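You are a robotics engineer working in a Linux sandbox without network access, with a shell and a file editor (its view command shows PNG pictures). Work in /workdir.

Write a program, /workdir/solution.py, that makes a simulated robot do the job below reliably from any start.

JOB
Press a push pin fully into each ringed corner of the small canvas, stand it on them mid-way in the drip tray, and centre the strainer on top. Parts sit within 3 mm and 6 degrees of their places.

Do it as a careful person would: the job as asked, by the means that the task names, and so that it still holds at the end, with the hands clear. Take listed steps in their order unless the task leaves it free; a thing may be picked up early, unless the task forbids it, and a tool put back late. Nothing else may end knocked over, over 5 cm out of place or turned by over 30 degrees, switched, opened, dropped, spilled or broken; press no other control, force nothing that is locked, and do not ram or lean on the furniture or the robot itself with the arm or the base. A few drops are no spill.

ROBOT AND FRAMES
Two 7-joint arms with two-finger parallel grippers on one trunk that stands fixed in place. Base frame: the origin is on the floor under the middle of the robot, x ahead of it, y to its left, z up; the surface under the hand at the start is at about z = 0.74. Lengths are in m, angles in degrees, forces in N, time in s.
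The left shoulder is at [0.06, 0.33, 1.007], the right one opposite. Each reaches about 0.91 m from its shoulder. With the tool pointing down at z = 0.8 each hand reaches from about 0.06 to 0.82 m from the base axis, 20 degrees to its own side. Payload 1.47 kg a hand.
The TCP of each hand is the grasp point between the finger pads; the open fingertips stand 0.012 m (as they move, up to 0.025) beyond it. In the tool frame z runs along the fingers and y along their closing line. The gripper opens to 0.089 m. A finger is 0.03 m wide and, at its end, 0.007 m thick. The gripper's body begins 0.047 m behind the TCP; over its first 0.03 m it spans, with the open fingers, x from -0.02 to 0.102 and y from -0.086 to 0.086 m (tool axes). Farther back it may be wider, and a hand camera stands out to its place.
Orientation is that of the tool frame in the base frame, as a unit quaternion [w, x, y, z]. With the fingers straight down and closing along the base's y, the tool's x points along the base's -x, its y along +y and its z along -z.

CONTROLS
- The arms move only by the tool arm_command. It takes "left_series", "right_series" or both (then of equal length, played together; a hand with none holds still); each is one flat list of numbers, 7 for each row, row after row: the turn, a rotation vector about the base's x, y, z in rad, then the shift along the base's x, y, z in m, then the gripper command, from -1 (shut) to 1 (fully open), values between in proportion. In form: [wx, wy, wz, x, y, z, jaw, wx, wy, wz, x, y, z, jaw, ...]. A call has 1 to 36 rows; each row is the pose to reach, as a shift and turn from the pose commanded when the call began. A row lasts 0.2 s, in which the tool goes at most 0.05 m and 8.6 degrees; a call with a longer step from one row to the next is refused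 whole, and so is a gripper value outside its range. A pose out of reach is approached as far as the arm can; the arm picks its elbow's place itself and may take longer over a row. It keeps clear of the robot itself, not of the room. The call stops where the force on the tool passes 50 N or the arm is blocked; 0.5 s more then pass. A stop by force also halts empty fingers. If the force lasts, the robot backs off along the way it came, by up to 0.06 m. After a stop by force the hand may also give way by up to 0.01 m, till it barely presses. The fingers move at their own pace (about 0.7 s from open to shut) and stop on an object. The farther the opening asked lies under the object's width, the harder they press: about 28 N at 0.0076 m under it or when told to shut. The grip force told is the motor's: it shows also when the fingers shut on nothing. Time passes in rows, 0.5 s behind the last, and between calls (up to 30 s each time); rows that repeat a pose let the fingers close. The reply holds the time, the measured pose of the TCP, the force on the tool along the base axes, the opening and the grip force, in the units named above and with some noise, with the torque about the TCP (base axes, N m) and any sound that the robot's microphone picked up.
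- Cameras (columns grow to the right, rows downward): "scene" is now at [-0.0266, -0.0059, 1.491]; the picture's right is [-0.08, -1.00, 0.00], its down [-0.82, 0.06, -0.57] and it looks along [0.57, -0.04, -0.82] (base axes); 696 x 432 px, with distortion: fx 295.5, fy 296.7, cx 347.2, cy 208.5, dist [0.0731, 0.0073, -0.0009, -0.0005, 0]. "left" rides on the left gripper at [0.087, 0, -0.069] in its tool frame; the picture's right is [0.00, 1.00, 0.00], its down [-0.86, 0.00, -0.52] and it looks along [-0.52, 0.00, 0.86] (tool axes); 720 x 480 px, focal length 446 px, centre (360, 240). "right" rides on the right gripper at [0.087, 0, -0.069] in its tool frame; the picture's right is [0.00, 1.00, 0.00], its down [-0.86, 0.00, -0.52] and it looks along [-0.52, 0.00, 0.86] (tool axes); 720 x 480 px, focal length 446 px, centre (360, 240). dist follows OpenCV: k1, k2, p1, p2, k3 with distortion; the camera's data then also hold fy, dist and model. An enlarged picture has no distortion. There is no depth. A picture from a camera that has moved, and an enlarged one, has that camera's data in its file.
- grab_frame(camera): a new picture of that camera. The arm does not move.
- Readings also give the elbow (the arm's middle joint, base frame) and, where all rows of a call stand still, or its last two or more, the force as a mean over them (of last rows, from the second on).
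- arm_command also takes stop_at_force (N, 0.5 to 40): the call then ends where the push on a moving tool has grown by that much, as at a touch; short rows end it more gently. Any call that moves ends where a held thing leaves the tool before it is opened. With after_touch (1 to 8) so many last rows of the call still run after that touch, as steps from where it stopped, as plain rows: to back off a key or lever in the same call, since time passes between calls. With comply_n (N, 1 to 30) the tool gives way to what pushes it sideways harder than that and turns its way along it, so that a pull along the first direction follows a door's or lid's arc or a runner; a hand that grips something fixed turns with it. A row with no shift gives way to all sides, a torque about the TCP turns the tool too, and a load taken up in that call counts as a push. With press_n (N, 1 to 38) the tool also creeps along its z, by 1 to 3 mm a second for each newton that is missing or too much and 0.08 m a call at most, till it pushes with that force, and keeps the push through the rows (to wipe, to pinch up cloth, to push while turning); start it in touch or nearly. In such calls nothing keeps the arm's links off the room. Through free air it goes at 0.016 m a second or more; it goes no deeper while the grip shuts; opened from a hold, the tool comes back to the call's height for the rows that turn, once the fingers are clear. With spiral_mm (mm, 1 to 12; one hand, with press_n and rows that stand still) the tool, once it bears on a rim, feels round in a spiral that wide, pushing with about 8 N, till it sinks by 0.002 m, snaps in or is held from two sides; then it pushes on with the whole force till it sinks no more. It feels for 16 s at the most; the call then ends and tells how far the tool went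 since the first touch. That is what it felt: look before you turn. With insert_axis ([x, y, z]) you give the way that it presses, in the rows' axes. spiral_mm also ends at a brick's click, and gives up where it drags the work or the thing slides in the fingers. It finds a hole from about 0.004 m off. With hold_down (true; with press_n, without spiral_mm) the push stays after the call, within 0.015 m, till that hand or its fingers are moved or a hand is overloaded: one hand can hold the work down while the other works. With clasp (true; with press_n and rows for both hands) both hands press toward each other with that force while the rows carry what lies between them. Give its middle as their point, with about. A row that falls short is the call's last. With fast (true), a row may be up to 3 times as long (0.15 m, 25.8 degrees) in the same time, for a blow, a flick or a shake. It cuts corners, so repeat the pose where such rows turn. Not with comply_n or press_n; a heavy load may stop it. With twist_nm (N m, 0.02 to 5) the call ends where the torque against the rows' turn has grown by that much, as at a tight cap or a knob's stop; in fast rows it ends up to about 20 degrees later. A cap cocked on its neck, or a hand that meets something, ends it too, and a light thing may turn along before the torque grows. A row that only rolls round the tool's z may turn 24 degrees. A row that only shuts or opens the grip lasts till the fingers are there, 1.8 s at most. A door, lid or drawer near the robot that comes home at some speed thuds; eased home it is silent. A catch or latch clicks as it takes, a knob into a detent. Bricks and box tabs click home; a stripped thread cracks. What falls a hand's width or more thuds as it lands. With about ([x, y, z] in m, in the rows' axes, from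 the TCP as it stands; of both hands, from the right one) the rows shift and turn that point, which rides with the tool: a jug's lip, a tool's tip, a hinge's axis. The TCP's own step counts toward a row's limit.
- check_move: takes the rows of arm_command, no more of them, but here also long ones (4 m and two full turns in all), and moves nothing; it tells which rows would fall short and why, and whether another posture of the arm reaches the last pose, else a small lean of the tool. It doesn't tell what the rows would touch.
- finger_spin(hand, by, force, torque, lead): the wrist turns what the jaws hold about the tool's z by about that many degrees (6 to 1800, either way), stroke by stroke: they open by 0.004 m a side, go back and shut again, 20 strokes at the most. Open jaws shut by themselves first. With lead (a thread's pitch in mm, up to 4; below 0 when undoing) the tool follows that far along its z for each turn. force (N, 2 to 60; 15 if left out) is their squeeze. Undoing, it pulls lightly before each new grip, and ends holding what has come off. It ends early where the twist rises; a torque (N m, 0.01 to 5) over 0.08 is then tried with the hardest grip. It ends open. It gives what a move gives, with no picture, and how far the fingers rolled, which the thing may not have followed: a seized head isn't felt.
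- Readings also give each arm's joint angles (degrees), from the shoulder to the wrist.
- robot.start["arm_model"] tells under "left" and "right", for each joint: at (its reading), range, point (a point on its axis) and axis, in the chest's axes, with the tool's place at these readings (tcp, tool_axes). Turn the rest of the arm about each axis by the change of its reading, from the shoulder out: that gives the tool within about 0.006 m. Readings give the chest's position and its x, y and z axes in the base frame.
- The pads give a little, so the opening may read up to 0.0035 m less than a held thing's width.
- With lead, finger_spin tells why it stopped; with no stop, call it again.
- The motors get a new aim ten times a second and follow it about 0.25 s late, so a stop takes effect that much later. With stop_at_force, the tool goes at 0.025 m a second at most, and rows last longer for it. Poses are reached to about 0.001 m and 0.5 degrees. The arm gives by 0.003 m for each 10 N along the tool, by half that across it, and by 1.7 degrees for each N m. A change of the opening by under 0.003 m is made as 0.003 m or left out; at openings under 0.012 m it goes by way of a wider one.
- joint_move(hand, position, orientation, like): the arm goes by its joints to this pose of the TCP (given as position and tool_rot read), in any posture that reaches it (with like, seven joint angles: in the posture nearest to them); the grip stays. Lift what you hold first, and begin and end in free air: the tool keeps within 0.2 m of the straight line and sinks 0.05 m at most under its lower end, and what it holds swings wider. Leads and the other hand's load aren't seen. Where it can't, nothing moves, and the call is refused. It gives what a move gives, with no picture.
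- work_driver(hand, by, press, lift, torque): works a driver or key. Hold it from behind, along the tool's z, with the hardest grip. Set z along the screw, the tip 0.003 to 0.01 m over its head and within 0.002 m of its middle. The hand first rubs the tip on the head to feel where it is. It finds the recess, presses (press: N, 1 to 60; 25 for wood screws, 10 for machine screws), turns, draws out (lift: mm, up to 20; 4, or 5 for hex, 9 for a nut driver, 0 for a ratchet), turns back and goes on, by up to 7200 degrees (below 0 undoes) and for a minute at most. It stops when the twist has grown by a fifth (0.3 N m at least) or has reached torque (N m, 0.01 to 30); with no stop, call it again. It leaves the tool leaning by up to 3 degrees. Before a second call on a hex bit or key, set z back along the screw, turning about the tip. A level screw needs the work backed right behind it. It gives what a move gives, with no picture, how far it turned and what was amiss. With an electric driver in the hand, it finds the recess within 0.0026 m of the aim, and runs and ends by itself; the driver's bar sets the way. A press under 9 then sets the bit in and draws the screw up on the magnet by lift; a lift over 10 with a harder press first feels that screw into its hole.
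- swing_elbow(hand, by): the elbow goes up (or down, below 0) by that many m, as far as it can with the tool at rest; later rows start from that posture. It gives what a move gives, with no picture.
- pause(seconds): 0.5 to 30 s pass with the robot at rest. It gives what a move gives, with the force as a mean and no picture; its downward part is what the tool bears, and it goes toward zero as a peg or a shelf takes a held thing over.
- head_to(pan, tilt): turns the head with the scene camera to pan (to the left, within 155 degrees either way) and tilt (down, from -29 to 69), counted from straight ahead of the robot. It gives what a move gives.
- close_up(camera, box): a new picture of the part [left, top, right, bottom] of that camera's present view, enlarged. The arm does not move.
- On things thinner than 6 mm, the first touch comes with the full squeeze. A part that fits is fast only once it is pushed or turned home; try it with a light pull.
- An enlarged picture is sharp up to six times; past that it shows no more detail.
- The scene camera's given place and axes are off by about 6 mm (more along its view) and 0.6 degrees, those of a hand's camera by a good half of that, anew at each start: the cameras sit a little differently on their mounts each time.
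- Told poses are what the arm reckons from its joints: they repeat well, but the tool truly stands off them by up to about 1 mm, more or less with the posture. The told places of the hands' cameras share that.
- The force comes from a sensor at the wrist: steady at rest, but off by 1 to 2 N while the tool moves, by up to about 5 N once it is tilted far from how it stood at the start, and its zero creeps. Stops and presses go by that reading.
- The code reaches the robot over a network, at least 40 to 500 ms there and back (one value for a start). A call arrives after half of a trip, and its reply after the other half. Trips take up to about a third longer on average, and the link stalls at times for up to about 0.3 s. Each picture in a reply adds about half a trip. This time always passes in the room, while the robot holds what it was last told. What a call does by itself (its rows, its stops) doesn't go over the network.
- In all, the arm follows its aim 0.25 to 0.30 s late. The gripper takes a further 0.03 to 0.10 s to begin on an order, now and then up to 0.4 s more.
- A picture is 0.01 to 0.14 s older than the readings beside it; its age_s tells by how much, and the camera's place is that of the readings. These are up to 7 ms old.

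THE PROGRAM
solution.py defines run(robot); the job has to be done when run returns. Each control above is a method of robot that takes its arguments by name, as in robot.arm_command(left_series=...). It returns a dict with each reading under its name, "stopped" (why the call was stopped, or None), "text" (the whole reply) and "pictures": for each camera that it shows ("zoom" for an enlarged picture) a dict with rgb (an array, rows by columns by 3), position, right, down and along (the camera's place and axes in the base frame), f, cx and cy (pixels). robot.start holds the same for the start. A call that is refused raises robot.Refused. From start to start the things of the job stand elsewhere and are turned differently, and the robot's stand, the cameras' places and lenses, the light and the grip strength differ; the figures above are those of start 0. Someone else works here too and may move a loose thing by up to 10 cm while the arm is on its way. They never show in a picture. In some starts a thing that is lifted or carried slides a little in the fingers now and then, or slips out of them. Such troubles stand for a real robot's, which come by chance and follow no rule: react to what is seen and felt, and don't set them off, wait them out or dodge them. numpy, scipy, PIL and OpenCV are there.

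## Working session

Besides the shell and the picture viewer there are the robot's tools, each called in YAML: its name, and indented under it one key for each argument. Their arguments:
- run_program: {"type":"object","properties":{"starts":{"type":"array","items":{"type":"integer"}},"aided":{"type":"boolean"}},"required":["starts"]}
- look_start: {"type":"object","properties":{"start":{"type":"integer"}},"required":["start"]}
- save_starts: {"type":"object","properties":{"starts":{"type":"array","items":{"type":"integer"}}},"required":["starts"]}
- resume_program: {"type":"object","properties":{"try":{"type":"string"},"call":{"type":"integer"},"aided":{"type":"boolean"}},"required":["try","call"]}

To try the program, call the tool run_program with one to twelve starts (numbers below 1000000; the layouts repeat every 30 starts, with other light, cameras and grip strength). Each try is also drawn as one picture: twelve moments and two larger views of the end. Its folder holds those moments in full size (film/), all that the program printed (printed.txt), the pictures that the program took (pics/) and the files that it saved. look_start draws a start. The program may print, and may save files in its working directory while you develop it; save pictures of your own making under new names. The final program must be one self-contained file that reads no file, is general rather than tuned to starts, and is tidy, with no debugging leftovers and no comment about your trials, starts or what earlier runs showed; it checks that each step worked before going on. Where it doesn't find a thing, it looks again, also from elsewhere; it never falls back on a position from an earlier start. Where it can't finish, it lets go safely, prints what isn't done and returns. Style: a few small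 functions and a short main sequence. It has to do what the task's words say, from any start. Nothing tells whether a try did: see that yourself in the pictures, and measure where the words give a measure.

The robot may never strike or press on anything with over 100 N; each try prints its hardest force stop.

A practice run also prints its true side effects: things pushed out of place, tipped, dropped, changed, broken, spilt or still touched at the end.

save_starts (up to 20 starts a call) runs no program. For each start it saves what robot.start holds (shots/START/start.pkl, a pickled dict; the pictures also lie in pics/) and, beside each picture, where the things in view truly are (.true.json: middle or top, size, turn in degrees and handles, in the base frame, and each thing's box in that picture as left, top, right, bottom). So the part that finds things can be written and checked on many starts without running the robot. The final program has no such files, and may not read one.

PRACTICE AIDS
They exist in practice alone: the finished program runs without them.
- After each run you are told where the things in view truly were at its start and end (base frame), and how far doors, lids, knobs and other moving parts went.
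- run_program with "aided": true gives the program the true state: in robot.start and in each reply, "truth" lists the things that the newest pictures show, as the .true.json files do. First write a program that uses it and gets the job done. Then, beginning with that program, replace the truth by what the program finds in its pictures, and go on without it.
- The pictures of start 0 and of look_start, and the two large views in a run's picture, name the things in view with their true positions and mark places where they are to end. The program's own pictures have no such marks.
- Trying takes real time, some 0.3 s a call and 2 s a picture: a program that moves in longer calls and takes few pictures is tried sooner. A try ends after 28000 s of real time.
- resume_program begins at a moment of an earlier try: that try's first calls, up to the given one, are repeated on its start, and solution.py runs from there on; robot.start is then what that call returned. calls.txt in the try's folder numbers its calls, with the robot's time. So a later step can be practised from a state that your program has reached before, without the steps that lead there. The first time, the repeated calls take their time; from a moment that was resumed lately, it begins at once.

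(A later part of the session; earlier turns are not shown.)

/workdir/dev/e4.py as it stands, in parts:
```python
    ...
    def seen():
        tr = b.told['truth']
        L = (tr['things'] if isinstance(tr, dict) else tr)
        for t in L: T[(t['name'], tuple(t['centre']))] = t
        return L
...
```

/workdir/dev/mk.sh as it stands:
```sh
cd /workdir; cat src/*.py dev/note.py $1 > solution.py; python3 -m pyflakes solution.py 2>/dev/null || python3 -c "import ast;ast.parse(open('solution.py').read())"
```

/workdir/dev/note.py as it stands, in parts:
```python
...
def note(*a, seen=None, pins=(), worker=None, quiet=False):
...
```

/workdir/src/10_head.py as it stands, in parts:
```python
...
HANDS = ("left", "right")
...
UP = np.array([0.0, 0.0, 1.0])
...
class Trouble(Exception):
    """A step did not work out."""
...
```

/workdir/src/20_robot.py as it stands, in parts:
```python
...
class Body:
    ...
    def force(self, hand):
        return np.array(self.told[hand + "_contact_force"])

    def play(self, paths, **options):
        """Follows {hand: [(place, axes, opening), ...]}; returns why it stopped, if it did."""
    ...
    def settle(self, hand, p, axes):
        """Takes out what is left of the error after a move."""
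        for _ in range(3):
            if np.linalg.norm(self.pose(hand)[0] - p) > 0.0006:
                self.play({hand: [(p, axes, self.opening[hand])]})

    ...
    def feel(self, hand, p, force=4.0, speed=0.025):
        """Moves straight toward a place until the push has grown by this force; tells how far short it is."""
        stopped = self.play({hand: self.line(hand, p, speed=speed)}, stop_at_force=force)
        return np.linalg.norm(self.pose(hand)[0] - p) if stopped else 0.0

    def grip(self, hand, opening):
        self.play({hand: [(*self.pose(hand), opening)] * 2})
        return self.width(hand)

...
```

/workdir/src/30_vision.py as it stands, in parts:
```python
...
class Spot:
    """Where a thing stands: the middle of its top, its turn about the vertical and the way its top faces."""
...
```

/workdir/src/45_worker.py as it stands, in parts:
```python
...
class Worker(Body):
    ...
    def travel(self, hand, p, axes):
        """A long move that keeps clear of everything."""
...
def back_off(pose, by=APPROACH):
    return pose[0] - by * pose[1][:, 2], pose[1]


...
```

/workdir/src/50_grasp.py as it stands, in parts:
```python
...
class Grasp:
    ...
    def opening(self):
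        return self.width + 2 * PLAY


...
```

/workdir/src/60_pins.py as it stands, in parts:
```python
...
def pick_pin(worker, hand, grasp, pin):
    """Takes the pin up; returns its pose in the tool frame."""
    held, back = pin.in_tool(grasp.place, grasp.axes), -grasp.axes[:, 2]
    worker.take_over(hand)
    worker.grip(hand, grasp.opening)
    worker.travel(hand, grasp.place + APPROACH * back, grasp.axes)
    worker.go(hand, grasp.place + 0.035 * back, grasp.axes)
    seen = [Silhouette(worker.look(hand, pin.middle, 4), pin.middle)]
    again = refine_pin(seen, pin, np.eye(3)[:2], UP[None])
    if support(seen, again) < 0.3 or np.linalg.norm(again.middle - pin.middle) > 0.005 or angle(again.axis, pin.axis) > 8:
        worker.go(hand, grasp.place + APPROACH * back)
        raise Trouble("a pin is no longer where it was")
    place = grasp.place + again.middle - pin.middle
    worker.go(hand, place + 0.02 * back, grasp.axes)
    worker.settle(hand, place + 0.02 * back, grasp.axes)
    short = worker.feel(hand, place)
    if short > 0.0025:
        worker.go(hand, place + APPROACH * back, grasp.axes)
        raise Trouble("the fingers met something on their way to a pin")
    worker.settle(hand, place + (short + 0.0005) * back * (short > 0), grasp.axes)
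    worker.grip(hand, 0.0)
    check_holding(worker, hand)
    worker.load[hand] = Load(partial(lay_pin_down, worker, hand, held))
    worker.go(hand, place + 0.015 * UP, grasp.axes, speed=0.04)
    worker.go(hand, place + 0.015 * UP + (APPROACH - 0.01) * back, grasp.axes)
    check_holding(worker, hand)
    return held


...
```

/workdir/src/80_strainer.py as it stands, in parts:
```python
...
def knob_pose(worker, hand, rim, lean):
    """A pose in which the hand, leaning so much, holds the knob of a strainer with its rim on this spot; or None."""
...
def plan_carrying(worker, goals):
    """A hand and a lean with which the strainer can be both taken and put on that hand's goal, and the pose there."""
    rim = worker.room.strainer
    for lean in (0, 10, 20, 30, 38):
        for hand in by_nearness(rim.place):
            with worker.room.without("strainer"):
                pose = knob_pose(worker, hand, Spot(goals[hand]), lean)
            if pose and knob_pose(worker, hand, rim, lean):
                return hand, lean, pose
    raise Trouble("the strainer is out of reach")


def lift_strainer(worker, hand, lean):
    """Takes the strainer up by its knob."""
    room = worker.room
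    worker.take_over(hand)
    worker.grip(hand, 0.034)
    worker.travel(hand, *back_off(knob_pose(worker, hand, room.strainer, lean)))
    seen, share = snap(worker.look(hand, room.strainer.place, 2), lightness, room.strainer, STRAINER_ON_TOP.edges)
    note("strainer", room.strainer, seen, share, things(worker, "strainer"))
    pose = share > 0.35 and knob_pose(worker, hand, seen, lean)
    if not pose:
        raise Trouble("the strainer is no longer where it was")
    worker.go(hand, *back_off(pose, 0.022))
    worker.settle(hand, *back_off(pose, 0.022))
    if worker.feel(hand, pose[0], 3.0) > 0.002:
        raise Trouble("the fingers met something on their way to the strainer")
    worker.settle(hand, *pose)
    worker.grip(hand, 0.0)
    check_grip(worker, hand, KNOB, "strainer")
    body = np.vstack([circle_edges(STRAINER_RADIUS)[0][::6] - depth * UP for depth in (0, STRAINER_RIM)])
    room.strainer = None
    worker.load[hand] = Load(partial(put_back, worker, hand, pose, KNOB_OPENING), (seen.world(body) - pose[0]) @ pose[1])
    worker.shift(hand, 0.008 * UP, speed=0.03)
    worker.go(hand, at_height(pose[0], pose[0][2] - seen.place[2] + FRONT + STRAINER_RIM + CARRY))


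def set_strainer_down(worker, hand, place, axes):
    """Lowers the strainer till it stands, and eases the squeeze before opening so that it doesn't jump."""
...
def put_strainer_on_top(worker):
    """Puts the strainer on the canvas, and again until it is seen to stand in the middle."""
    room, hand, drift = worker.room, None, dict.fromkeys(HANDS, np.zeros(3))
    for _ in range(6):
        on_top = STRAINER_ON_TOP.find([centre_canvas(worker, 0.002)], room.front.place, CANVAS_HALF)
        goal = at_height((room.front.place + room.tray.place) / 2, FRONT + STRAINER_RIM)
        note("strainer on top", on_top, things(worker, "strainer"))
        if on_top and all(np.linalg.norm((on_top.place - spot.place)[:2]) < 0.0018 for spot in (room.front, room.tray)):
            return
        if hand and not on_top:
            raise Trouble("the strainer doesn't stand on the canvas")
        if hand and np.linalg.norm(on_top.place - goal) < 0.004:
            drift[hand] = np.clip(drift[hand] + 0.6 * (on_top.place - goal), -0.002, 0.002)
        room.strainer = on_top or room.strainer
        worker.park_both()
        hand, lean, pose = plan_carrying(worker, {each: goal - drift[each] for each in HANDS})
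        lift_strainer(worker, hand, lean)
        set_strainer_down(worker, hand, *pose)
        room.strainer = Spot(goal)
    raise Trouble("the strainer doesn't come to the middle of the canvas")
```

View /workdir/dev/m.png

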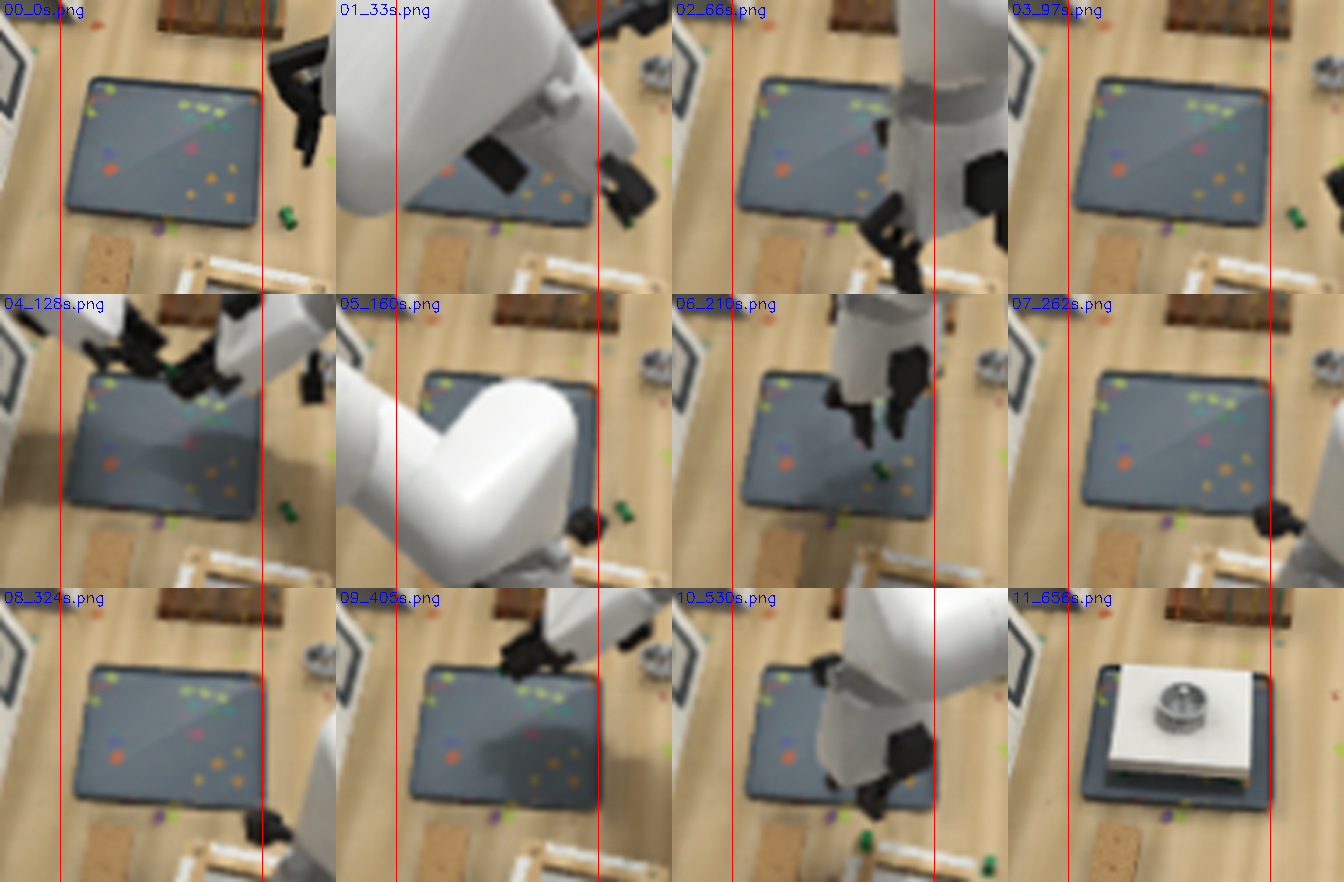

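```bash
cd /workdir; python3 - <<'E'
def sub(f,a,b):
    s=open(f).read(); assert s.count(a)==1,(f,a,s.count(a))
    open(f,'w').write(s.replace(a,b))
sub('src/20_robot.py','''    def grip(self, hand, opening):
''','''    def ease(self, hand, rest):
        """Rises till the hand hardly presses any more; `rest` is the force that it read in free air."""
        for _ in range(4):
            if (self.force(hand) - rest)[2] > 0.8:
                p, axes = self.pose(hand)
                self.play({hand: [(p + 0.0005 * UP, axes, self.opening[hand])] * 2})

    def grip(self, hand, opening):
''')
sub('src/60_pins.py','''    short = worker.feel(hand, place)
    if short > 0.0025:
''','''    rest = worker.force(hand)
    if worker.feel(hand, place) > 0.0025:
''')
sub('src/60_pins.py','''    worker.settle(hand, place + (short + 0.0005) * back * (short > 0), grasp.axes)
    worker.grip(hand, 0.0)
''','''    note("down", 1e3 * (worker.pose(hand)[0] - place), worker.force(hand) - rest)
    worker.ease(hand, rest)
    note("eased", 1e3 * (worker.pose(hand)[0] - place), worker.force(hand) - rest)
    worker.grip(hand, 0.0)
    note("gripped", 1e3 * (worker.pose(hand)[0] - place), worker.force(hand) - rest)
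''')
sub('src/80_strainer.py','''    worker.travel(hand, *back_off(knob_pose(worker, hand, room.strainer, lean)))
''','''    worker.travel(hand, *back_off(pose))
''')
sub('src/80_strainer.py','''    pose = share > 0.35 and knob_pose(worker, hand, seen, lean)
    if not pose:
        raise Trouble("the strainer is no longer where it was")
''','''    if share < 0.35:
        raise Trouble("the strainer is no longer where it was")
    pose = pose[0] + seen.place - room.strainer.place, pose[1]
''')
sub('src/80_strainer.py','def lift_strainer(worker, hand, lean):','def lift_strainer(worker, hand, pose):')
sub('src/80_strainer.py','''    """A hand and a lean with which the strainer can be both taken and put on that hand's goal, and the pose there."""
''','''    """A hand, with its poses for taking the strainer and for putting it on that hand's goal."""
''')
sub('src/80_strainer.py','''                pose = knob_pose(worker, hand, Spot(goals[hand]), lean)
            if pose and knob_pose(worker, hand, rim, lean):
                return hand, lean, pose
''','''                putting = knob_pose(worker, hand, Spot(goals[hand]), lean)
            taking = putting and knob_pose(worker, hand, rim, lean)
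            if taking:
                return hand, taking, putting
''')
sub('src/80_strainer.py','''        hand, lean, pose = plan_carrying(worker, {each: goal - drift[each] for each in HANDS})
        lift_strainer(worker, hand, lean)
        set_strainer_down(worker, hand, *pose)
''','''        hand, taking, putting = plan_carrying(worker, {each: goal - drift[each] for each in HANDS})
        lift_strainer(worker, hand, taking)
        set_strainer_down(worker, hand, *putting)
''')
E
cat src/30_vision.py
```

```text
# ---------------------------------------------------------------- flat things

@dataclass
class Spot:
    """Where a thing stands: the middle of its top, its turn about the vertical and the way its top faces."""
    place: np.ndarray
    yaw: float = 0.0
    normal: np.ndarray = field(default_factory=UP.copy)

    @cached_property
    def axes(self):
        return swing(UP, self.normal) @ turn(UP, self.yaw)

    def turned(self, degrees):
        return replace(self, yaw=self.yaw + degrees)

    def world(self, points):
        return self.place + np.asarray(points) @ self.axes.T

    def local(self, points):
        return (points - self.place) @ self.axes


def ratio(rgb, a, b):
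    return np.log((rgb[..., a] + 12) / (rgb[..., b] + 12))


def warmth(rgb):
    """High on wood and cork; low on fabric, metal and the tray."""
    return ratio(rgb, 0, 2)


def coldness(rgb):
    return -warmth(rgb)


def redness(rgb):
    return ratio(rgb, 0, 1)


def lightness(rgb):
    return np.log(rgb[..., 0] + 12)


def whiteness(rgb):
    return np.log(rgb[..., 2] + 12)


def greenness(rgb):
    """Above zero on the pins, but not on lime or teal paint."""
    return np.minimum(ratio(rgb, 1, 0) - 0.3, ratio(rgb, 1, 2) - 0.17)


def canvas_pattern(u, v):
    far, near = np.maximum(abs(u), abs(v)), np.minimum(abs(u), abs(v))
    white = (far < OPENING_HALF) | ((far > 0.063) & (far < CANVAS_HALF) & (near < 0.05))
    return np.where(far < CANVAS_HALF + 0.008, white, np.nan)


def box_pattern(half_u, half_v, border, depth=1.0):
    def pattern(u, v):
        outside = np.maximum(abs(u) - half_u, abs(v) - half_v)
        return np.where((outside < border) & (outside > -depth), outside < 0, np.nan)
    return pattern


def disc_pattern(u, v):
    return np.where(np.hypot(u, v) < STRAINER_RADIUS + 0.014, np.hypot(u, v) < STRAINER_RADIUS, np.nan)


def bowl_pattern(u, v):
    radius = np.hypot(u, v)
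    return np.where((radius < STRAINER_RADIUS) & (radius > 0.007), (radius > STRAINER_BOWL) | (radius < 0.017), np.nan)


def leaflet_pattern(u, v):
    return np.where((abs(u) < LEAFLET_HALF + 0.01) & (abs(v) < 0.022), (v > 0) & (abs(u) < LEAFLET_HALF), np.nan)


def top_view(views, middle, half, cell=0.002):
    """The level of `middle` as seen from above, out of the steepest views; NaN where unseen."""
    steps = np.arange(-half, half + cell / 2, cell)
    points = middle + np.stack(np.meshgrid(steps, steps, [0.0]), -1)[:, :, 0]
    picture = np.full(points.shape, np.nan, np.float32)
    best = np.zeros(points.shape[:2])
    for view in views:
        colours = view.sample(view.past_fingers(), points)
        steep = unit(view.place - points)[..., 2] * np.isfinite(colours[..., 0])
        picture[steep > best] = colours[steep > best]
        best = np.maximum(best, steep)
    return picture, points


def search(views, feature, pattern, size, middle, half, yaws):
    """The spot within `half` of `middle` where the pattern fits best, and how well (up to 1)."""
    cell, cells = 0.002, int(size / 0.002)
    picture, points = top_view(views, middle, half + cells * cell, cell)
    seen = np.isfinite(picture[..., 0]).astype(np.float32)
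    values = np.nan_to_num(feature(picture) - np.nanmedian(feature(picture)))
    steps = np.arange(-cells, cells + 1) * cell
    grid = np.stack(np.meshgrid(steps, steps, [0.0]), -1)[:, :, 0]
    best = None, 0.0
    for yaw in yaws:
        wanted = pattern(*np.moveaxis(grid @ turn(UP, yaw), -1, 0)[:2])
        used, wanted = np.isfinite(wanted), np.nan_to_num(wanted)
        count, total, squares, inside, overlap = (
            cv2.matchTemplate(image, kernel.astype(np.float32), cv2.TM_CCORR) for image, kernel in
            ((seen, used), (values, used), (values ** 2, used), (seen, wanted), (values, wanted)))
        count = np.maximum(count, 1)
        spread = (squares - total ** 2 / count + count * 0.02 ** 2) * (inside - inside ** 2 / count)
        score = (overlap - total * inside / count) / np.sqrt(np.maximum(spread, 1e-3))
        score *= np.minimum(1, count / (0.8 * used.sum())) ** 2
        row, column = np.unravel_index(score.argmax(), score.shape)
        if score[row, column] > best[1]:
            best = Spot(points[row + cells, column + cells], yaw), float(score[row, column])
    return best


def box_edges(half_u, half_v, corner=0.006, facing=1):
    """Points along a rectangle's sides, short of the corners, and their normals."""
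    points, normals = [], []
    for k, (out, along) in enumerate([(half_u, half_v), (half_v, half_u)] * 2):
        for s in np.linspace(corner - along, along - corner, 24):
            points.append(out * level(90 * k) + s * level(90 * k + 90))
            normals.append(facing * level(90 * k))
    return np.array(points), np.array(normals)


def circle_edges(radius, facing=1):
    normals = level(np.arange(0, 360, 6.0))
    return radius * normals, facing * normals


def edge_offsets(view, image, points, normals, span):
    """How far along each normal the image falls most steeply, and whether that is a clear edge."""
    steps = np.linspace(-span, span, 81)
    profiles = view.sample(image, points[:, None] + steps[:, None] * normals[:, None])
    slopes = np.nan_to_num(-ndimage.gaussian_filter1d(profiles, 0.0003 / (span / 40), order=1))
    peak = slopes.max(1, keepdims=True)
    weights = np.maximum(slopes - 0.7 * peak, 0) + 1e-12
    return weights @ steps / weights.sum(1), peak[:, 0] > max(0.25 * np.percentile(peak, 75), 0.75 * span)


def snap(view, feature, spot, edges, reach=0.005, tilting=False):
    """Moves an outline onto edges where the feature falls along the normals: on its level, or tilting it too.

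    Returns the spot and the share of the outline that lies on such an edge.
    """
    local, local_normals = edges
    blur = max(0.6, 0.0003 * view.focal / np.linalg.norm(spot.place - view.place))
    image = cv2.GaussianBlur(feature(view.past_fingers()), None, blur)
    # The freedoms are three shifts, three turns and the size.
    freedom = np.array([0.05, 0.05, 0.05, 0.3, 0.3, 0.2, 0] if tilting else [0.05, 0.05, 0, 0, 0, 0.2, 0.05])
    for span in (2 * reach, reach, 0.002) if tilting else (reach, 0.002):
        points, normals = spot.world(local), local_normals @ spot.axes.T
        offsets, found = edge_offsets(view, image, points, normals, span)
        if found.sum() < 8:
            return spot, 0.0
        arms, rays = points - spot.place, points - view.place
        across = normals - np.outer((normals * rays).sum(1) / (rays @ spot.normal), spot.normal)
        design = np.column_stack([across, np.cross(arms, across), (arms * normals).sum(1)])[found] * freedom
        fit = least_squares(lambda x: np.r_[(design @ x - offsets[found]) * 1e3, x], np.zeros(7),
                            loss="soft_l1", f_scale=0.2)
        shift, spin, growth = np.split(fit.x * freedom, [3, 6])
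        spot = Spot(spot.place + shift, spot.yaw + np.degrees(spin[2]), unit(spot.normal + np.cross(spin, spot.normal)))
        local = local * (1 + np.clip(growth, -0.04, 0.04))
    return spot, np.sum(np.abs(fit.fun[:-7]) < 0.6) / len(local)


@dataclass
class Shape:
    """How a flat thing is recognised."""
    name: str
    height: float
    feature: object
    pattern: object
    size: float
    yaws: object
    edges: tuple
    least_score: float = 0.6
    least_share: float = 0.45
    tilting: bool = False

    def snap(self, view, spot):
        return snap(view, self.feature, spot, self.edges, tilting=self.tilting)

    def find(self, views, near=WORK_MIDDLE, half=WORK_HALF):
        for some in [views] + [[view] for view in views if self.tilting and len(views) > 1]:
            spot, score = search(some, self.feature, self.pattern, self.size,
                                 at_height(near, TABLE + self.height), half, self.yaws)
            if score > self.least_score:
                spot, share = max((self.snap(view, spot) for view in views), key=lambda fit: fit[1])
                if share >= self.least_share and -0.009 < spot.place[2] - TABLE - self.height < 0.03:
                    return spot
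        return None


CANVAS = Shape("canvas", CANVAS_THICK, coldness, canvas_pattern, 0.12, range(0, 90, 3),
               box_edges(0.063, 0.063, 0.018, -1), 0.4)
CANVAS_FRONT = Shape("standing canvas", FRONT - TABLE, whiteness, box_pattern(CANVAS_HALF, CANVAS_HALF, 0.012, 0.04), 0.125,
                     range(0, 90, 3), box_edges(CANVAS_HALF, CANVAS_HALF))
ANY_BACK, ANY_FRONT = (replace(shape, least_score=0.35, least_share=0.6, tilting=True) for shape in (CANVAS, CANVAS_FRONT))
CANVAS_TOP = Shape("canvas's edge", 2 * CANVAS_HALF, whiteness, box_pattern(CANVAS_HALF, CANVAS_THICK / 2, 0.01), 0.088,
                   range(0, 180, 3), box_edges(CANVAS_HALF, CANVAS_THICK / 2, 0.003), 0.6, 0.6, tilting=True)
TRAY = Shape("drip tray", TRAY_HEIGHT - 0.001, coldness, box_pattern(TRAY_HALF, TRAY_HALF, 0.016, 0.025), 0.17,
             range(0, 90, 3), box_edges(TRAY_HALF, TRAY_HALF, 0.018))
CORK = Shape("cork block", CORK_HEIGHT, redness, box_pattern(*CORK_HALF, 0.012), 0.096, range(0, 180, 3),
             box_edges(*CORK_HALF), 0.5, 0.0)
MOVED_CORK = replace(CORK, least_score=0.66)
STRAINER = Shape("strainer", STRAINER_RIM, coldness, disc_pattern, 0.042, [0], circle_edges(STRAINER_RADIUS))
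STRAINER_ON_TOP = Shape("strainer", FRONT - TABLE + STRAINER_RIM, lightness, bowl_pattern, 0.032, [0],
                        circle_edges(STRAINER_BOWL, -1), 0.45)
LEAFLET = Shape("leaflet", 0.0, coldness, leaflet_pattern, 0.222, range(-70, 26, 2),
                (np.outer(np.linspace(-0.19, 0.19, 60), level(0)), np.tile(level(-90), (60, 1))), 0.6, 0.3)


def ring_places(canvas):
    return canvas.world(RING_OFFSET * CORNERS)


def find_ring(view, near, reach=0.003):
    """The middle of the ring at about this place, or None."""
    outer, inner = circle_edges(0.006, -1), circle_edges(0.0045)
    spot, share = snap(view, lightness, Spot(near), outer, reach)
    if share > 0.6:
        again, share = snap(view, lightness, spot, inner, 0.0012)
        if share > 0.6:
            return (spot.place + again.place) / 2
    return None


def camera_correction(sightings, canvas):
    """The camera's offset on its mount, from [(picture, ring number, pixel)], and the misfit in px."""
    def misfit(x):
        rings = ring_places(Spot(canvas.place + x[6:9], canvas.yaw + np.degrees(x[9])))
        views = {id(picture): View(dict(picture, rgb=np.zeros(0)), x[:6]) for picture, _, _ in sightings}
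        errors = [views[id(picture)].pixel(rings[k]) - pixel for picture, k, pixel in sightings]
        return np.r_[np.ravel(errors), x[:3] / 0.01, x[3:6] / 0.012, x[8] / 0.001]
    fit = least_squares(misfit, np.zeros(10), x_scale=0.001)
    return fit.x[:6], np.sqrt(np.mean(fit.fun[:-7] ** 2))
```

```bash
cd /workdir; cat src/35_pinvision.py src/37_held.py
```

```text
# ---------------------------------------------------------------- seeing pins

@dataclass(eq=False)
class Pin:
    """A pin's pose: the root of its needle and the way that the needle points."""
    root: np.ndarray
    axis: np.ndarray

    @classmethod
    def around(cls, middle, axis):
        return cls(middle + axis * PIN_LENGTH / 2, axis)

    @property
    def middle(self):
        return self.at(-PIN_LENGTH / 2)

    def at(self, along):
        return self.root + along * self.axis

    def in_tool(self, place, axes):
        return Pin((self.root - place) @ axes, self.axis @ axes)

    def in_world(self, place, axes):
        return Pin(place + axes @ self.root, axes @ self.axis)

    def rims(self, count=32):
        """For each of the pin's parts, points on its two rims."""
        circle = level(np.arange(count) * 360 / count) @ square_to(self.axis).T
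        return [np.vstack([self.at(a) + radius * circle, self.at(b) + radius * circle])
                for a, b, radius in PIN_PARTS]

    def outline(self):
        return np.vstack(self.rims() + [self.at(NEEDLE)])


def green_places(views, middle, half):
    """The middles of the pin-sized green patches on the table."""
    picture, points = top_view(views, at_height(middle, TABLE + 0.01), half, 0.001)
    density = cv2.GaussianBlur((greenness(picture) > 0).astype(np.float32), None, 5.0)
    places = []
    for row, column in np.argwhere((density == ndimage.maximum_filter(density, 13)) & (density > 0.25)):
        if all(np.linalg.norm(points[row, column] - place) > 0.012 for place in places):
            places.append(points[row, column])
    return places


class Silhouette:
    """What is green in a view near a place: its outline, and each pixel's depth inside it in mm."""

    def __init__(self, view, near, reach=0.021):
        self.view = view
        self.scale = view.focal / np.linalg.norm(near - view.place) / 1e3
        rgb = cv2.GaussianBlur(view.rgb, None, 1.2)
        core = cv2.morphologyEx((greenness(rgb) > 0).astype(np.uint8), cv2.MORPH_OPEN, np.ones((3, 3)))
        tint = 0.68 * ratio(rgb, 1, 0) + 0.32 * ratio(rgb, 1, 2)
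        gap = self.distances(1 - core)
        around = np.r_[tint[(gap > 2.5) & (gap < 6)], 0]
        green = ((gap < 2.2) & (tint > np.median(around) + 0.085) | (core > 0)).astype(np.uint8)
        green = cv2.morphologyEx(green, cv2.MORPH_OPEN, np.ones((3, 3)))
        green = cv2.morphologyEx(green, cv2.MORPH_CLOSE, np.ones((7, 7)))
        lines = [line for line in cv2.findContours(green, cv2.RETR_EXTERNAL, cv2.CHAIN_APPROX_NONE)[0]
                 if cv2.contourArea(line) > 12 * self.scale ** 2]
        green = cv2.drawContours(0 * green, lines, -1, 1, cv2.FILLED)
        self.depth = self.distances(green) - self.distances(1 - green)
        pixels = np.vstack([line[:, 0] for line in lines] + [np.zeros((0, 2), int)])
        pixels = pixels[(pixels > 1).all(1) & (pixels < np.array(green.shape[::-1]) - 2).all(1)]
        pixels = pixels[np.linalg.norm(pixels - view.pixel(near), axis=1) < 1e3 * reach * self.scale]
        self.stride = max(1, round(0.5 * self.scale))
        self.outline = pixels[::self.stride].astype(float)

    def distances(self, mask):
        return np.minimum(cv2.distanceTransform(mask, cv2.DIST_L2, 3) / self.scale, 50)

    def depth_at(self, points):
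        pixels = np.clip(np.rint(self.view.pixel(points)).astype(int), 0, np.array(self.depth.shape[::-1]) - 1)
        return self.depth[pixels[..., 1], pixels[..., 0]]

    def misfit(self, pin):
        """How far the outline's pixels lie outside of this pin's silhouette, in mm."""
        gaps = []
        for rims in pin.rims():
            hull = self.view.pixel(rims)
            hull = hull[cv2.convexHull(hull.astype(np.float32), returnPoints=False)[:, 0]]
            normals = unit((np.roll(hull, -1, 0) - hull) @ [[0, -1], [1, 0]])
            gaps.append((self.outline @ normals.T - (hull * normals).sum(1)).max(1))
        return np.min(gaps, 0) / self.scale

    def support(self, pin):
        """About the share of the pin's contour that the outline follows."""
        hull = cv2.convexHull(self.view.pixel(np.vstack(pin.rims())).astype(np.float32))
        return np.exp(-(self.misfit(pin) / 0.4) ** 2).sum() * self.stride / cv2.arcLength(hull, True)


def support(silhouettes, pin):
    return np.mean([silhouette.support(pin) for silhouette in silhouettes])


def refine_pin(silhouettes, pin, shifts=np.eye(3), spins=None, tolerances=(0.8, 0.2)):
    """Shifts and turns a pin, in the given directions only, till it fits the silhouettes."""
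    spins = square_to(pin.axis).T[:2] if spins is None else spins

    def moved(x):
        axis = Rotation.from_rotvec(x[len(shifts):] @ spins / 10).apply(pin.axis)
        return Pin.around(pin.middle + x[:len(shifts)] @ shifts / 1e3, axis)

    def misfit(x):
        return np.concatenate([silhouette.misfit(moved(x - 10)) for silhouette in silhouettes] + [(x - 10) / 20])

    x = np.full(len(shifts) + len(spins), 10.0)
    for tolerance in tolerances:
        x = least_squares(misfit, x, loss="cauchy", f_scale=tolerance, diff_step=1e-3, max_nfev=20, ftol=1e-3).x
    return moved(x - 10)


def needle_evidence(view, pin):
    """Above zero if the picture shows a needle where this pose has one, below zero if it shows none."""
    sight = unit(view.place - pin.root)
    side = unit(np.cross(pin.axis, sight) + 1e-9)
    along = np.linspace(0.002, NEEDLE - 0.001, 12)
    if pin.axis @ sight < 0:
        along = along[along * np.tan(np.radians(angle(pin.axis, -sight))) > 0.0085]
    if len(along) == 0:
        return 0.0
    across = np.array([-0.0021, -0.0004, 0.0, 0.0004, 0.0021])
    colours = np.log(view.sample(view.rgb, pin.at(along[:, None, None]) + across[:, None] * side) + 12)
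    tones = np.dstack([colours[..., 0] - colours[..., 2], colours[..., 0] - colours[..., 1], colours[..., 1] / 3])
    contrast = np.linalg.norm(tones[:, 1:4, None] - tones[:, None, ::4], axis=-1).min(2).max(1)
    return np.nansum(np.clip(contrast / 0.08 - 1, -1, 1)) / 12


def pin_guesses(silhouettes, middles):
    """The few most unlike poses, with one of these middles, that lie wholly on green."""
    axes = [unit(level(yaw) + rise * UP) for rise, step in ((0, 12), (0.35, 18), (0.8, 24), (2, 36))
            for yaw in range(0, 360 if rise else 180, step)] + [UP]
    shapes = np.array([np.vstack(Pin.around(np.zeros(3), axis).rims(8)[::2]) for axis in axes])
    spill = sum(np.clip(-silhouette.depth_at(middles[:, None, None] + shapes), 0, 3).mean(2)
                for silhouette in silhouettes)
    guesses = []
    for flat in np.argsort(spill, axis=None)[:300]:
        guess = Pin.around(middles[flat // len(axes)], axes[flat % len(axes)])
        if len(guesses) < 5 and all(np.linalg.norm(guess.middle - known.middle) > 0.006
                                    or abs(guess.axis @ known.axis) < 0.87 for known in guesses):
            guesses.append(guess)
    return guesses


def find_pins(views, near):
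    """The pins around this place, out of two views from different sides."""
    silhouettes = [Silhouette(view, near, 0.045) for view in views]
    middles = at_height(near, TABLE) + grid((-0.03, 0.03), (-0.03, 0.03), (0.007, 0.037), step=0.002)
    middles = middles[np.min([silhouette.depth_at(middles) for silhouette in silhouettes], 0) > 3.6]
    pins = []
    while len(middles) and len(pins) < 4:
        guesses = pin_guesses(silhouettes, middles[::len(middles) // 400 + 1])
        best = max((refine_pin(silhouettes, guess) for guess in guesses), key=lambda pin: support(silhouettes, pin))
        ends = [refine_pin(silhouettes, Pin.around(best.middle, sign * best.axis), tolerances=[0.2]) for sign in (1, -1)]
        best = max(ends, key=lambda pin: support(silhouettes, pin)
                   + 0.15 * np.mean([needle_evidence(view, pin) for view in views]))
        if min(silhouette.support(best) for silhouette in silhouettes) < 0.25 or support(silhouettes, best) < 0.35:
            break
        pins.append(best)
        middles = middles[np.linalg.norm(middles - best.middle, axis=1) > 0.0135]
        for silhouette in silhouettes:
            silhouette.outline = silhouette.outline[silhouette.misfit(best) > 0.6]
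    return pins


def visible_edges(view, pin, side):
    """Points on the edges that a pin shows between two pads that close along `side`, and their tangents."""
    axes = frame(pin.axis, np.cross(side, pin.axis))
    circle = level(np.arange(5, 360, 10.0)) @ axes.T
    points = [pin.at(along) + radius * circle for *ends, radius in PIN_PARTS for along in ends]
    tangents = [np.cross(pin.axis, circle)] * len(points)
    start, end, waist = PIN_PARTS[1]
    points += [pin.at(np.linspace(start, end, 12)[:, None]) + sign * waist * side for sign in (-1, 1)]
    points, tangents = np.vstack(points), np.vstack(tangents + [pin.axis] * 24)
    sights = (points[:, None] + np.linspace(0.0005, 0.025, 50)[:, None] * unit(view.place - pin.middle) - pin.root) @ axes
    hidden = np.any([(a < sights[..., 2]) & (sights[..., 2] < b) & (np.hypot(sights[..., 0], sights[..., 1]) < radius - 1e-4)
                     for a, b, radius in PIN_PARTS], (0, 2))
    shown = ~hidden & (np.abs((points - pin.root) @ side) < 0.0065)
    return points[shown], tangents[shown]


def edge_strengths(view, blur):
    """For twelve directions in the picture, how sharply the colour changes across them (0 to 1)."""
    colours = cv2.GaussianBlur(np.log(view.rgb + 12), None, blur)
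    down, right = np.gradient(colours, axis=(0, 1))
    steps = [blur * np.linalg.norm(x * down - y * right, axis=2) for x, y, _ in level(np.arange(12) * 15.0)]
    return np.array([step / (step + 0.08) for step in steps]) - 0.5 * np.min(steps, 0) / (np.min(steps, 0) + 0.08)


def match_edges(views, pin, side, shifts, spin, turns, blur, asides):
    """Tries these shifts and these turns about `spin` on a pin; returns the pose that matches best, and how well.

    Each picture may be off to the side by one of its `asides`, in px.
    """
    scores = -(shifts ** 2).sum(1) * 600 - (turns[:, None] / 150) ** 2
    for view, offsets in zip(views, asides):
        points, tangents = visible_edges(view, pin, side)
        strengths = edge_strengths(view, blur * view.focal / np.linalg.norm(pin.middle - view.place))
        ways = np.rint(heading((view.pixel(points + 1e-4 * tangents) - view.pixel(points)).T) / 15).astype(int) % 12
        turned = np.array([pin.middle + (points - pin.middle) @ turn(spin, by).T for by in turns])
        u, v = np.moveaxis(np.rint(view.pixel(turned[:, None] + shifts[:, None])).astype(int), -1, 0)
        rows, columns = strengths.shape[1:]
        scores += np.max([strengths[ways, v.clip(0, rows - 1), (u + aside).clip(0, columns - 1)].mean(2)
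                          for aside in offsets], 0) / len(views)
    k, m = np.unravel_index(scores.argmax(), scores.shape)
    return Pin.around(pin.middle + shifts[m], turn(spin, turns[k]) @ pin.axis), scores.max()


def match_held(views, pin, side):
    """The pose of a pin between two pads that close along `side`, and its match; the holding hand's view comes first."""
    across, watched = np.cross(side, pin.axis), range(-16, 17, 4)
    plane = np.array([pin.axis, across])
    wide, fine = (grid((-reach, reach), (-reach, reach), step=step) for reach, step in ((0.007, 0.0005), (0.0008, 0.0002)))
    pin, match = match_edges(views, pin, side, wide @ plane, side, np.linspace(-30, 30, 21), 0.0003, [range(-8, 9, 4), watched])
    for blur in (0.00025, 0.00015):
        sideways = grid((-0.0012, 0.0012), step=0.0001) * side
        pin, _ = match_edges(views[:1], pin, side, sideways, across, np.linspace(-6, 6, 25), blur, [[0]])
        pin, match = match_edges(views, pin, side, fine @ plane, side, np.linspace(-4, 4, 17), blur, [[0], watched])
    return pin, match


def match_rim(views, places, normals):
    """The spot, out of these places and normals, at which the strainer's rim matches the views best, and how well."""
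    rim = np.vstack([circle_edges(radius)[0][::3] for radius in (STRAINER_RADIUS, STRAINER_BOWL)])
    middle, scores, counts = places.mean(0), np.zeros((len(normals), len(places))), np.zeros(len(places))
    for view in views:
        strengths = edge_strengths(view, 0.0012 * view.focal / np.linalg.norm(middle - view.place))
        shown = (np.abs(view.pixel(places) - view.centre) < view.centre - 35).all(1)
        counts += shown
        for k, normal in enumerate(normals):
            points = rim @ swing(UP, normal).T
            tangents = view.pixel(middle + points + 0.01 * np.cross(normal, points)) - view.pixel(middle + points)
            pixels = np.rint(view.pixel(places[shown, None] + points).clip(0, 2 * view.centre - 1)).astype(int)
            ways = np.rint(heading(tangents.T) / 15).astype(int) % 12
            scores[k, shown] += strengths[ways, pixels[..., 1], pixels[..., 0]].mean(1)
    scores /= np.maximum(counts, 3)
    k, m = np.unravel_index(scores.argmax(), scores.shape)
    return Spot(places[m], 0.0, normals[k]), scores.max()


def leaning_strainer(views, tray):
    """The strainer where it leans on the tray's rim, or None."""
    places = grid((-0.14, 0.14), (-0.14, 0.14), (0.014, 0.014), step=0.002)
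    normals = [turn(level(tray.yaw + side), 28) @ UP for side in range(0, 360, 15)]
    spot, _ = match_rim(views, tray.world(places[np.abs(places).max(1) > 0.07]), normals)
    spot, match = match_rim(views, spot.place + grid(*[(-0.003, 0.003)] * 3, step=0.00075),
                            unit(grid((-0.16, 0.16), (-0.16, 0.16), (1, 1), step=0.04) @ spot.axes.T))
    return spot if match > 0.45 else None
```

```bash
cd /workdir; sed -i '/^ *peek(worker/d' src/*.py; sh dev/mk.sh; grep -c peek solution.py
```

```text
2
```

run_program:
  starts: [54,55,56,57,58,59,60,61,62,63,64,77]

```text
start 54: the program ran to its end; ended at 481 s after 351 calls; force stops 0; side effects: none; picture: runs/051_start54/film.png
truly, at the start (base frame, m): small white canvas middle [0.407, -0.042, 0.748], turned -49.0 degrees; pouring strainer middle [0.485, -0.169, 0.757], turned -4.0 degrees; large push pin middle [0.706, 0.055, 0.747], turned -147.0 degrees; large push pin middle [0.579, 0.135, 0.747], turned -82.0 degrees; large push pin middle [0.685, -0.061, 0.751], turned 172.0 degrees; large push pin middle [0.654, -0.022, 0.751], turned 154.0 degrees; cork block middle [0.553, 0.079, 0.75], turned -45.0 degrees; canvas leaflet middle [0.812, 0.169, 0.873], turned -37.0 degrees; drip tray middle [0.677, -0.108, 0.747], turned -45.0 degrees
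truly, at the end (base frame, m): small white canvas middle [0.677, -0.107, 0.773], turned -135.0 degrees; pouring strainer middle [0.677, -0.108, 0.799], turned -5.0 degrees; large push pin middle [0.676, -0.195, 0.759], turned 31.0 degrees; large push pin middle [0.765, -0.108, 0.759], turned -173.0 degrees; large push pin middle [0.677, -0.02, 0.759], turned -90.0 degrees; large push pin middle [0.589, -0.107, 0.759], turned -62.0 degrees

start 55: the program ran to its end; ended at 788 s after 463 calls; force stops 0; side effects: none; picture: runs/051_start55/film.png
truly, at the start (base frame, m): small white canvas middle [0.39, -0.024, 0.748], turned -96.0 degrees; pouring strainer middle [0.566, -0.115, 0.757], turned -24.0 degrees; large push pin middle [0.291, 0.062, 0.747], turned 53.0 degrees; large push pin middle [0.553, 0.172, 0.751], turned -171.0 degrees; large push pin middle [0.54, -0.074, 0.747], turned -30.0 degrees; large push pin middle [0.53, 0.056, 0.751], turned 50.0 degrees; canvas leaflet middle [0.51, 0.373, 0.873], turned 11.0 degrees; cork block middle [0.385, 0.147, 0.75], turned 0.0 degrees; drip tray middle [0.605, 0.102, 0.747], turned 0.0 degrees
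truly, at the end (base frame, m): small white canvas middle [0.605, 0.101, 0.773], turned -90.0 degrees; pouring strainer middle [0.605, 0.101, 0.799], turned -8.0 degrees; canvas leaflet middle [0.51, 0.373, 0.873], turned 11.0 degrees; cork block middle [0.385, 0.147, 0.75], turned 0.0 degrees
Mishap: the left hand did not get to its place (stopped in row 4 (left hand): the held thing left the tool; the commanded pose is now the measured one).

start 56: the program ran to its end; ended at 680 s after 418 calls; force stops 0; side effects: none; picture: runs/051_start56/film.png
truly, at the start (base frame, m): small white canvas middle [0.365, -0.019, 0.748], turned 87.0 degrees; pouring strainer middle [0.671, -0.086, 0.757], turned -30.0 degrees; large push pin middle [0.519, -0.089, 0.747], turned 61.0 degrees; large push pin middle [0.555, 0.084, 0.751], turned 105.0 degrees; large push pin middle [0.371, 0.088, 0.747], turned -92.0 degrees; large push pin middle [0.476, 0.161, 0.747], turned 90.0 degrees; cork block middle [0.385, 0.147, 0.75], turned 0.0 degrees; canvas leaflet middle [0.573, 0.387, 0.873], turned -3.0 degrees; drip tray middle [0.605, 0.102, 0.747], turned 0.0 degrees
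truly, at the end (base frame, m): small white canvas middle [0.605, 0.102, 0.773], turned -1.0 degrees; pouring strainer middle [0.607, 0.103, 0.799], turned -13.0 degrees; canvas leaflet middle [0.574, 0.4, 0.873], turned -6.0 degrees; cork block middle [0.385, 0.147, 0.75], turned 0.0 degrees

start 57: the program ran to its end; ended at 695 s after 469 calls; force stops 0; side effects: none; picture: runs/051_start57/film.png
truly, at the start (base frame, m): small white canvas middle [0.466, -0.015, 0.748], turned -139.0 degrees; pouring strainer middle [0.574, -0.263, 0.757], turned 176.0 degrees; large push pin middle [0.623, 0.011, 0.747], turned 153.0 degrees; large push pin middle [0.664, -0.104, 0.751], turned 166.0 degrees; large push pin middle [0.37, 0.053, 0.747], turned -54.0 degrees; large push pin middle [0.643, -0.059, 0.751], turned 151.0 degrees; cork block middle [0.553, 0.079, 0.75], turned -45.0 degrees; drip tray middle [0.677, -0.108, 0.747], turned -45.0 degrees
truly, at the end (base frame, m): small white canvas middle [0.674, -0.11, 0.773], turned -134.0 degrees; pouring strainer middle [0.674, -0.111, 0.798], turned -172.0 degrees; large push pin middle [0.673, -0.022, 0.759], turned 110.0 degrees; large push pin middle [0.761, -0.109, 0.759], turned 174.0 degrees; large push pin middle [0.586, -0.111, 0.759], turned 113.0 degrees; large push pin middle [0.675, -0.197, 0.759], turned -171.0 degrees

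start 58: the program ran to its end; ended at 775 s after 472 calls; force stops 0; side effects: none; picture: runs/051_start58/film.png
truly, at the start (base frame, m): small white canvas middle [0.464, -0.014, 0.748], turned -93.0 degrees; pouring strainer middle [0.652, -0.08, 0.757], turned 113.0 degrees; large push pin middle [0.589, 0.037, 0.747], turned -156.0 degrees; large push pin middle [0.454, 0.254, 0.747], turned -160.0 degrees; large push pin middle [0.622, 0.078, 0.751], turned 19.0 degrees; large push pin middle [0.459, 0.203, 0.747], turned -112.0 degrees; cork block middle [0.485, 0.147, 0.75], turned 0.0 degrees; canvas leaflet middle [0.663, 0.388, 0.873], turned -5.0 degrees; drip tray middle [0.705, 0.102, 0.747], turned 0.0 degrees
truly, at the end (base frame, m): small white canvas middle [0.704, 0.102, 0.773], turned -91.0 degrees; pouring strainer middle [0.705, 0.102, 0.798], turned 129.0 degrees; cork block middle [0.485, 0.147, 0.75], turned 0.0 degrees; canvas leaflet middle [0.663, 0.388, 0.873], turned -5.0 degrees
Mishap: the left hand doesn't hold the strainer.

start 59: the program ran to its end; ended at 656 s after 450 calls; force stops 0; side effects: none; picture: runs/051_start59/film.png
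truly, at the start (base frame, m): small white canvas middle [0.483, -0.036, 0.748], turned 22.0 degrees; pouring strainer middle [0.664, -0.277, 0.757], turned -30.0 degrees; large push pin middle [0.736, 0.11, 0.747], turned 126.0 degrees; large push pin middle [0.76, -0.005, 0.751], turned 61.0 degrees; large push pin middle [0.73, -0.114, 0.751], turned 50.0 degrees; large push pin middle [0.583, 0.016, 0.747], turned -98.0 degrees; cork block middle [0.624, 0.079, 0.75], turned -45.0 degrees; drip tray middle [0.747, -0.108, 0.747], turned -45.0 degrees; medium divider middle [0.847, -0.362, 0.775], turned -45.0 degrees; short divider middle [0.87, -0.34, 0.775], turned -45.0 degrees; medium divider middle [0.892, -0.317, 0.775], turned -45.0 degrees; slotted block middle [0.892, -0.317, 0.751], turned -45.0 degrees; short divider middle [0.915, -0.294, 0.775], turned -45.0 degrees
truly, at the end (base frame, m): small white canvas middle [0.747, -0.108, 0.773], turned 45.0 degrees; pouring strainer middle [0.748, -0.107, 0.798], turned -17.0 degrees; large push pin middle [0.746, -0.196, 0.759], turned 78.0 degrees; large push pin middle [0.747, -0.02, 0.759], turned 7.0 degrees; large push pin middle [0.834, -0.109, 0.759], turned -47.0 degrees; large push pin middle [0.659, -0.108, 0.758], turned 95.0 degrees
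Mishap: the right hand doesn't hold the canvas.

start 60: the program ran to its end; ended at 683 s after 433 calls; force stops 0; side effects: none; picture: runs/051_start60/film.png
truly, at the start (base frame, m): small white canvas middle [0.416, 0.024, 0.748], turned -154.0 degrees; pouring strainer middle [0.657, -0.296, 0.757], turned 119.0 degrees; large push pin middle [0.692, 0.063, 0.751], turned 120.0 degrees; large push pin middle [0.614, -0.099, 0.751], turned -146.0 degrees; large push pin middle [0.635, 0.179, 0.747], turned 140.0 degrees; large push pin middle [0.513, 0.114, 0.747], turned -121.0 degrees; cork block middle [0.553, 0.15, 0.75], turned -45.0 degrees; canvas leaflet middle [0.863, 0.207, 0.873], turned -48.0 degrees; drip tray middle [0.677, -0.038, 0.747], turned -45.0 degrees
truly, at the end (base frame, m): small white canvas middle [0.677, -0.037, 0.773], turned -45.0 degrees; pouring strainer middle [0.677, -0.037, 0.798], turned 140.0 degrees; large push pin middle [0.677, -0.124, 0.759], turned 176.0 degrees; large push pin middle [0.589, -0.037, 0.758], turned 74.0 degrees; large push pin middle [0.677, 0.051, 0.759], turned -8.0 degrees; large push pin middle [0.764, -0.037, 0.759], turned 80.0 degrees; cork block middle [0.553, 0.15, 0.75], turned -45.0 degrees

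start 61: the program ran to its end; ended at 537 s after 375 calls; force stops 0; side effects: none; picture: runs/051_start61/film.png
truly, at the start (base frame, m): small white canvas middle [0.366, 0.038, 0.748], turned -179.0 degrees; pouring strainer middle [0.698, 0.002, 0.757], turned -7.0 degrees; large push pin middle [0.588, 0.166, 0.751], turned 134.0 degrees; large push pin middle [0.523, 0.005, 0.747], turned 30.0 degrees; large push pin middle [0.556, 0.107, 0.751], turned -173.0 degrees; large push pin middle [0.501, 0.026, 0.747], turned 148.0 degrees; cork block middle [0.385, 0.197, 0.75], turned 0.0 degrees; canvas leaflet middle [0.518, 0.456, 0.873], turned -2.0 degrees; drip tray middle [0.605, 0.152, 0.747], turned 0.0 degrees
truly, at the end (base frame, m): small white canvas middle [0.605, 0.151, 0.773], turned 1.0 degrees; pouring strainer middle [0.605, 0.152, 0.798], turned 8.0 degrees; canvas leaflet middle [0.518, 0.456, 0.873], turned -2.0 degrees; cork block middle [0.385, 0.197, 0.75], turned 0.0 degrees

start 62: the program ran to its end; ended at 578 s after 439 calls; force stops 0; side effects: none; picture: runs/051_start62/film.png
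truly, at the start (base frame, m): small white canvas middle [0.476, -0.091, 0.748], turned -15.0 degrees; pouring strainer middle [0.778, -0.115, 0.757], turned -131.0 degrees; large push pin middle [0.632, 0.011, 0.751], turned 116.0 degrees; large push pin middle [0.589, 0.067, 0.747], turned 163.0 degrees; large push pin middle [0.579, 0.115, 0.747], turned -31.0 degrees; large push pin middle [0.685, -0.041, 0.751], turned 98.0 degrees; canvas leaflet middle [0.636, 0.345, 0.873], turned -11.0 degrees; cork block middle [0.485, 0.097, 0.75], turned 0.0 degrees
truly, at the end (base frame, m): small white canvas middle [0.705, 0.052, 0.773], turned 90.0 degrees; pouring strainer middle [0.707, 0.052, 0.799], turned -116.0 degrees; large push pin middle [0.766, -0.011, 0.759], turned 107.0 degrees; large push pin middle [0.644, 0.114, 0.759], turned -68.0 degrees; large push pin middle [0.643, -0.01, 0.759], turned 129.0 degrees; large push pin middle [0.768, 0.113, 0.759], turned -57.0 degrees; canvas leaflet middle [0.636, 0.345, 0.873], turned -11.0 degrees; cork block middle [0.485, 0.097, 0.75], turned 0.0 degrees

start 63: the program ran to its end; ended at 586 s after 394 calls; force stops 0; side effects: none; picture: runs/051_start63/film.png
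truly, at the start (base frame, m): small white canvas middle [0.378, -0.007, 0.748], turned 90.0 degrees; pouring strainer middle [0.642, -0.062, 0.757], turned -102.0 degrees; large push pin middle [0.376, 0.213, 0.747], turned 56.0 degrees; large push pin middle [0.463, 0.205, 0.747], turned -29.0 degrees; large push pin middle [0.556, 0.055, 0.751], turned -89.0 degrees; large push pin middle [0.568, -0.088, 0.747], turned 123.0 degrees; canvas leaflet middle [0.557, 0.369, 0.873], turned -5.0 degrees; cork block middle [0.385, 0.147, 0.75], turned 0.0 degrees; drip tray middle [0.605, 0.102, 0.747], turned 0.0 degrees
truly, at the end (base frame, m): small white canvas middle [0.605, 0.102, 0.773], turned 0.0 degrees; pouring strainer middle [0.605, 0.102, 0.798], turned -89.0 degrees; canvas leaflet middle [0.557, 0.369, 0.873], turned -5.0 degrees; cork block middle [0.385, 0.147, 0.75], turned 0.0 degrees

start 64: the program ran to its end; ended at 756 s after 515 calls; force stops 0; side effects: none; picture: runs/051_start64/film.png
truly, at the start (base frame, m): small white canvas middle [0.409, 0.011, 0.748], turned 142.0 degrees; pouring strainer middle [0.536, -0.13, 0.757], turned 174.0 degrees; large push pin middle [0.649, 0.023, 0.751], turned 61.0 degrees; large push pin middle [0.65, -0.132, 0.751], turned 4.0 degrees; large push pin middle [0.481, 0.075, 0.747], turned 14.0 degrees; large push pin middle [0.584, 0.241, 0.747], turned 63.0 degrees; cork block middle [0.553, 0.15, 0.75], turned -45.0 degrees; drip tray middle [0.677, -0.038, 0.747], turned -45.0 degrees; medium divider middle [0.776, -0.291, 0.775], turned -45.0 degrees; canvas leaflet middle [0.808, 0.231, 0.873], turned -49.0 degrees; short divider middle [0.799, -0.269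, 0.775], turned -45.0 degrees; medium divider middle [0.822, -0.246, 0.775], turned -45.0 degrees; slotted block middle [0.822, -0.246, 0.751], turned -45.0 degrees
truly, at the end (base frame, m): small white canvas middle [0.677, -0.037, 0.775], turned -134.0 degrees; pouring strainer middle [0.676, -0.038, 0.8], turned 174.0 degrees; large push pin middle [0.589, -0.038, 0.758], turned 11.0 degrees; large push pin middle [0.764, -0.036, 0.759], turned 98.0 degrees; large push pin middle [0.675, 0.051, 0.759], turned -152.0 degrees; large push pin middle [0.677, -0.124, 0.759], turned 12.0 degrees; cork block middle [0.553, 0.15, 0.75], turned -45.0 degrees

start 77: the program ran to its end; ended at 727 s after 495 calls; force stops 0; side effects: none; picture: runs/051_start77/film.png
truly, at the start (base frame, m): small white canvas middle [0.438, 0.0, 0.748], turned 1.0 degrees; pouring strainer middle [0.645, -0.076, 0.757], turned 110.0 degrees; large push pin middle [0.455, 0.2, 0.747], turned 46.0 degrees; large push pin middle [0.666, 0.017, 0.751], turned 169.0 degrees; large push pin middle [0.567, 0.124, 0.753], turned -90.0 degrees; large push pin middle [0.506, 0.11, 0.754], turned -12.0 degrees; canvas leaflet middle [0.578, 0.383, 0.873], turned -2.0 degrees; cork block middle [0.435, 0.147, 0.75], turned 0.0 degrees; drip tray middle [0.655, 0.102, 0.747], turned 0.0 degrees
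truly, at the end (base frame, m): small white canvas middle [0.656, 0.1, 0.773], turned 90.0 degrees; pouring strainer middle [0.655, 0.1, 0.798], turned 122.0 degrees; canvas leaflet middle [0.578, 0.383, 0.873], turned -2.0 degrees; cork block middle [0.434, 0.147, 0.75], turned 0.0 degrees
Mishap: only 3 of the four pins are in.
```

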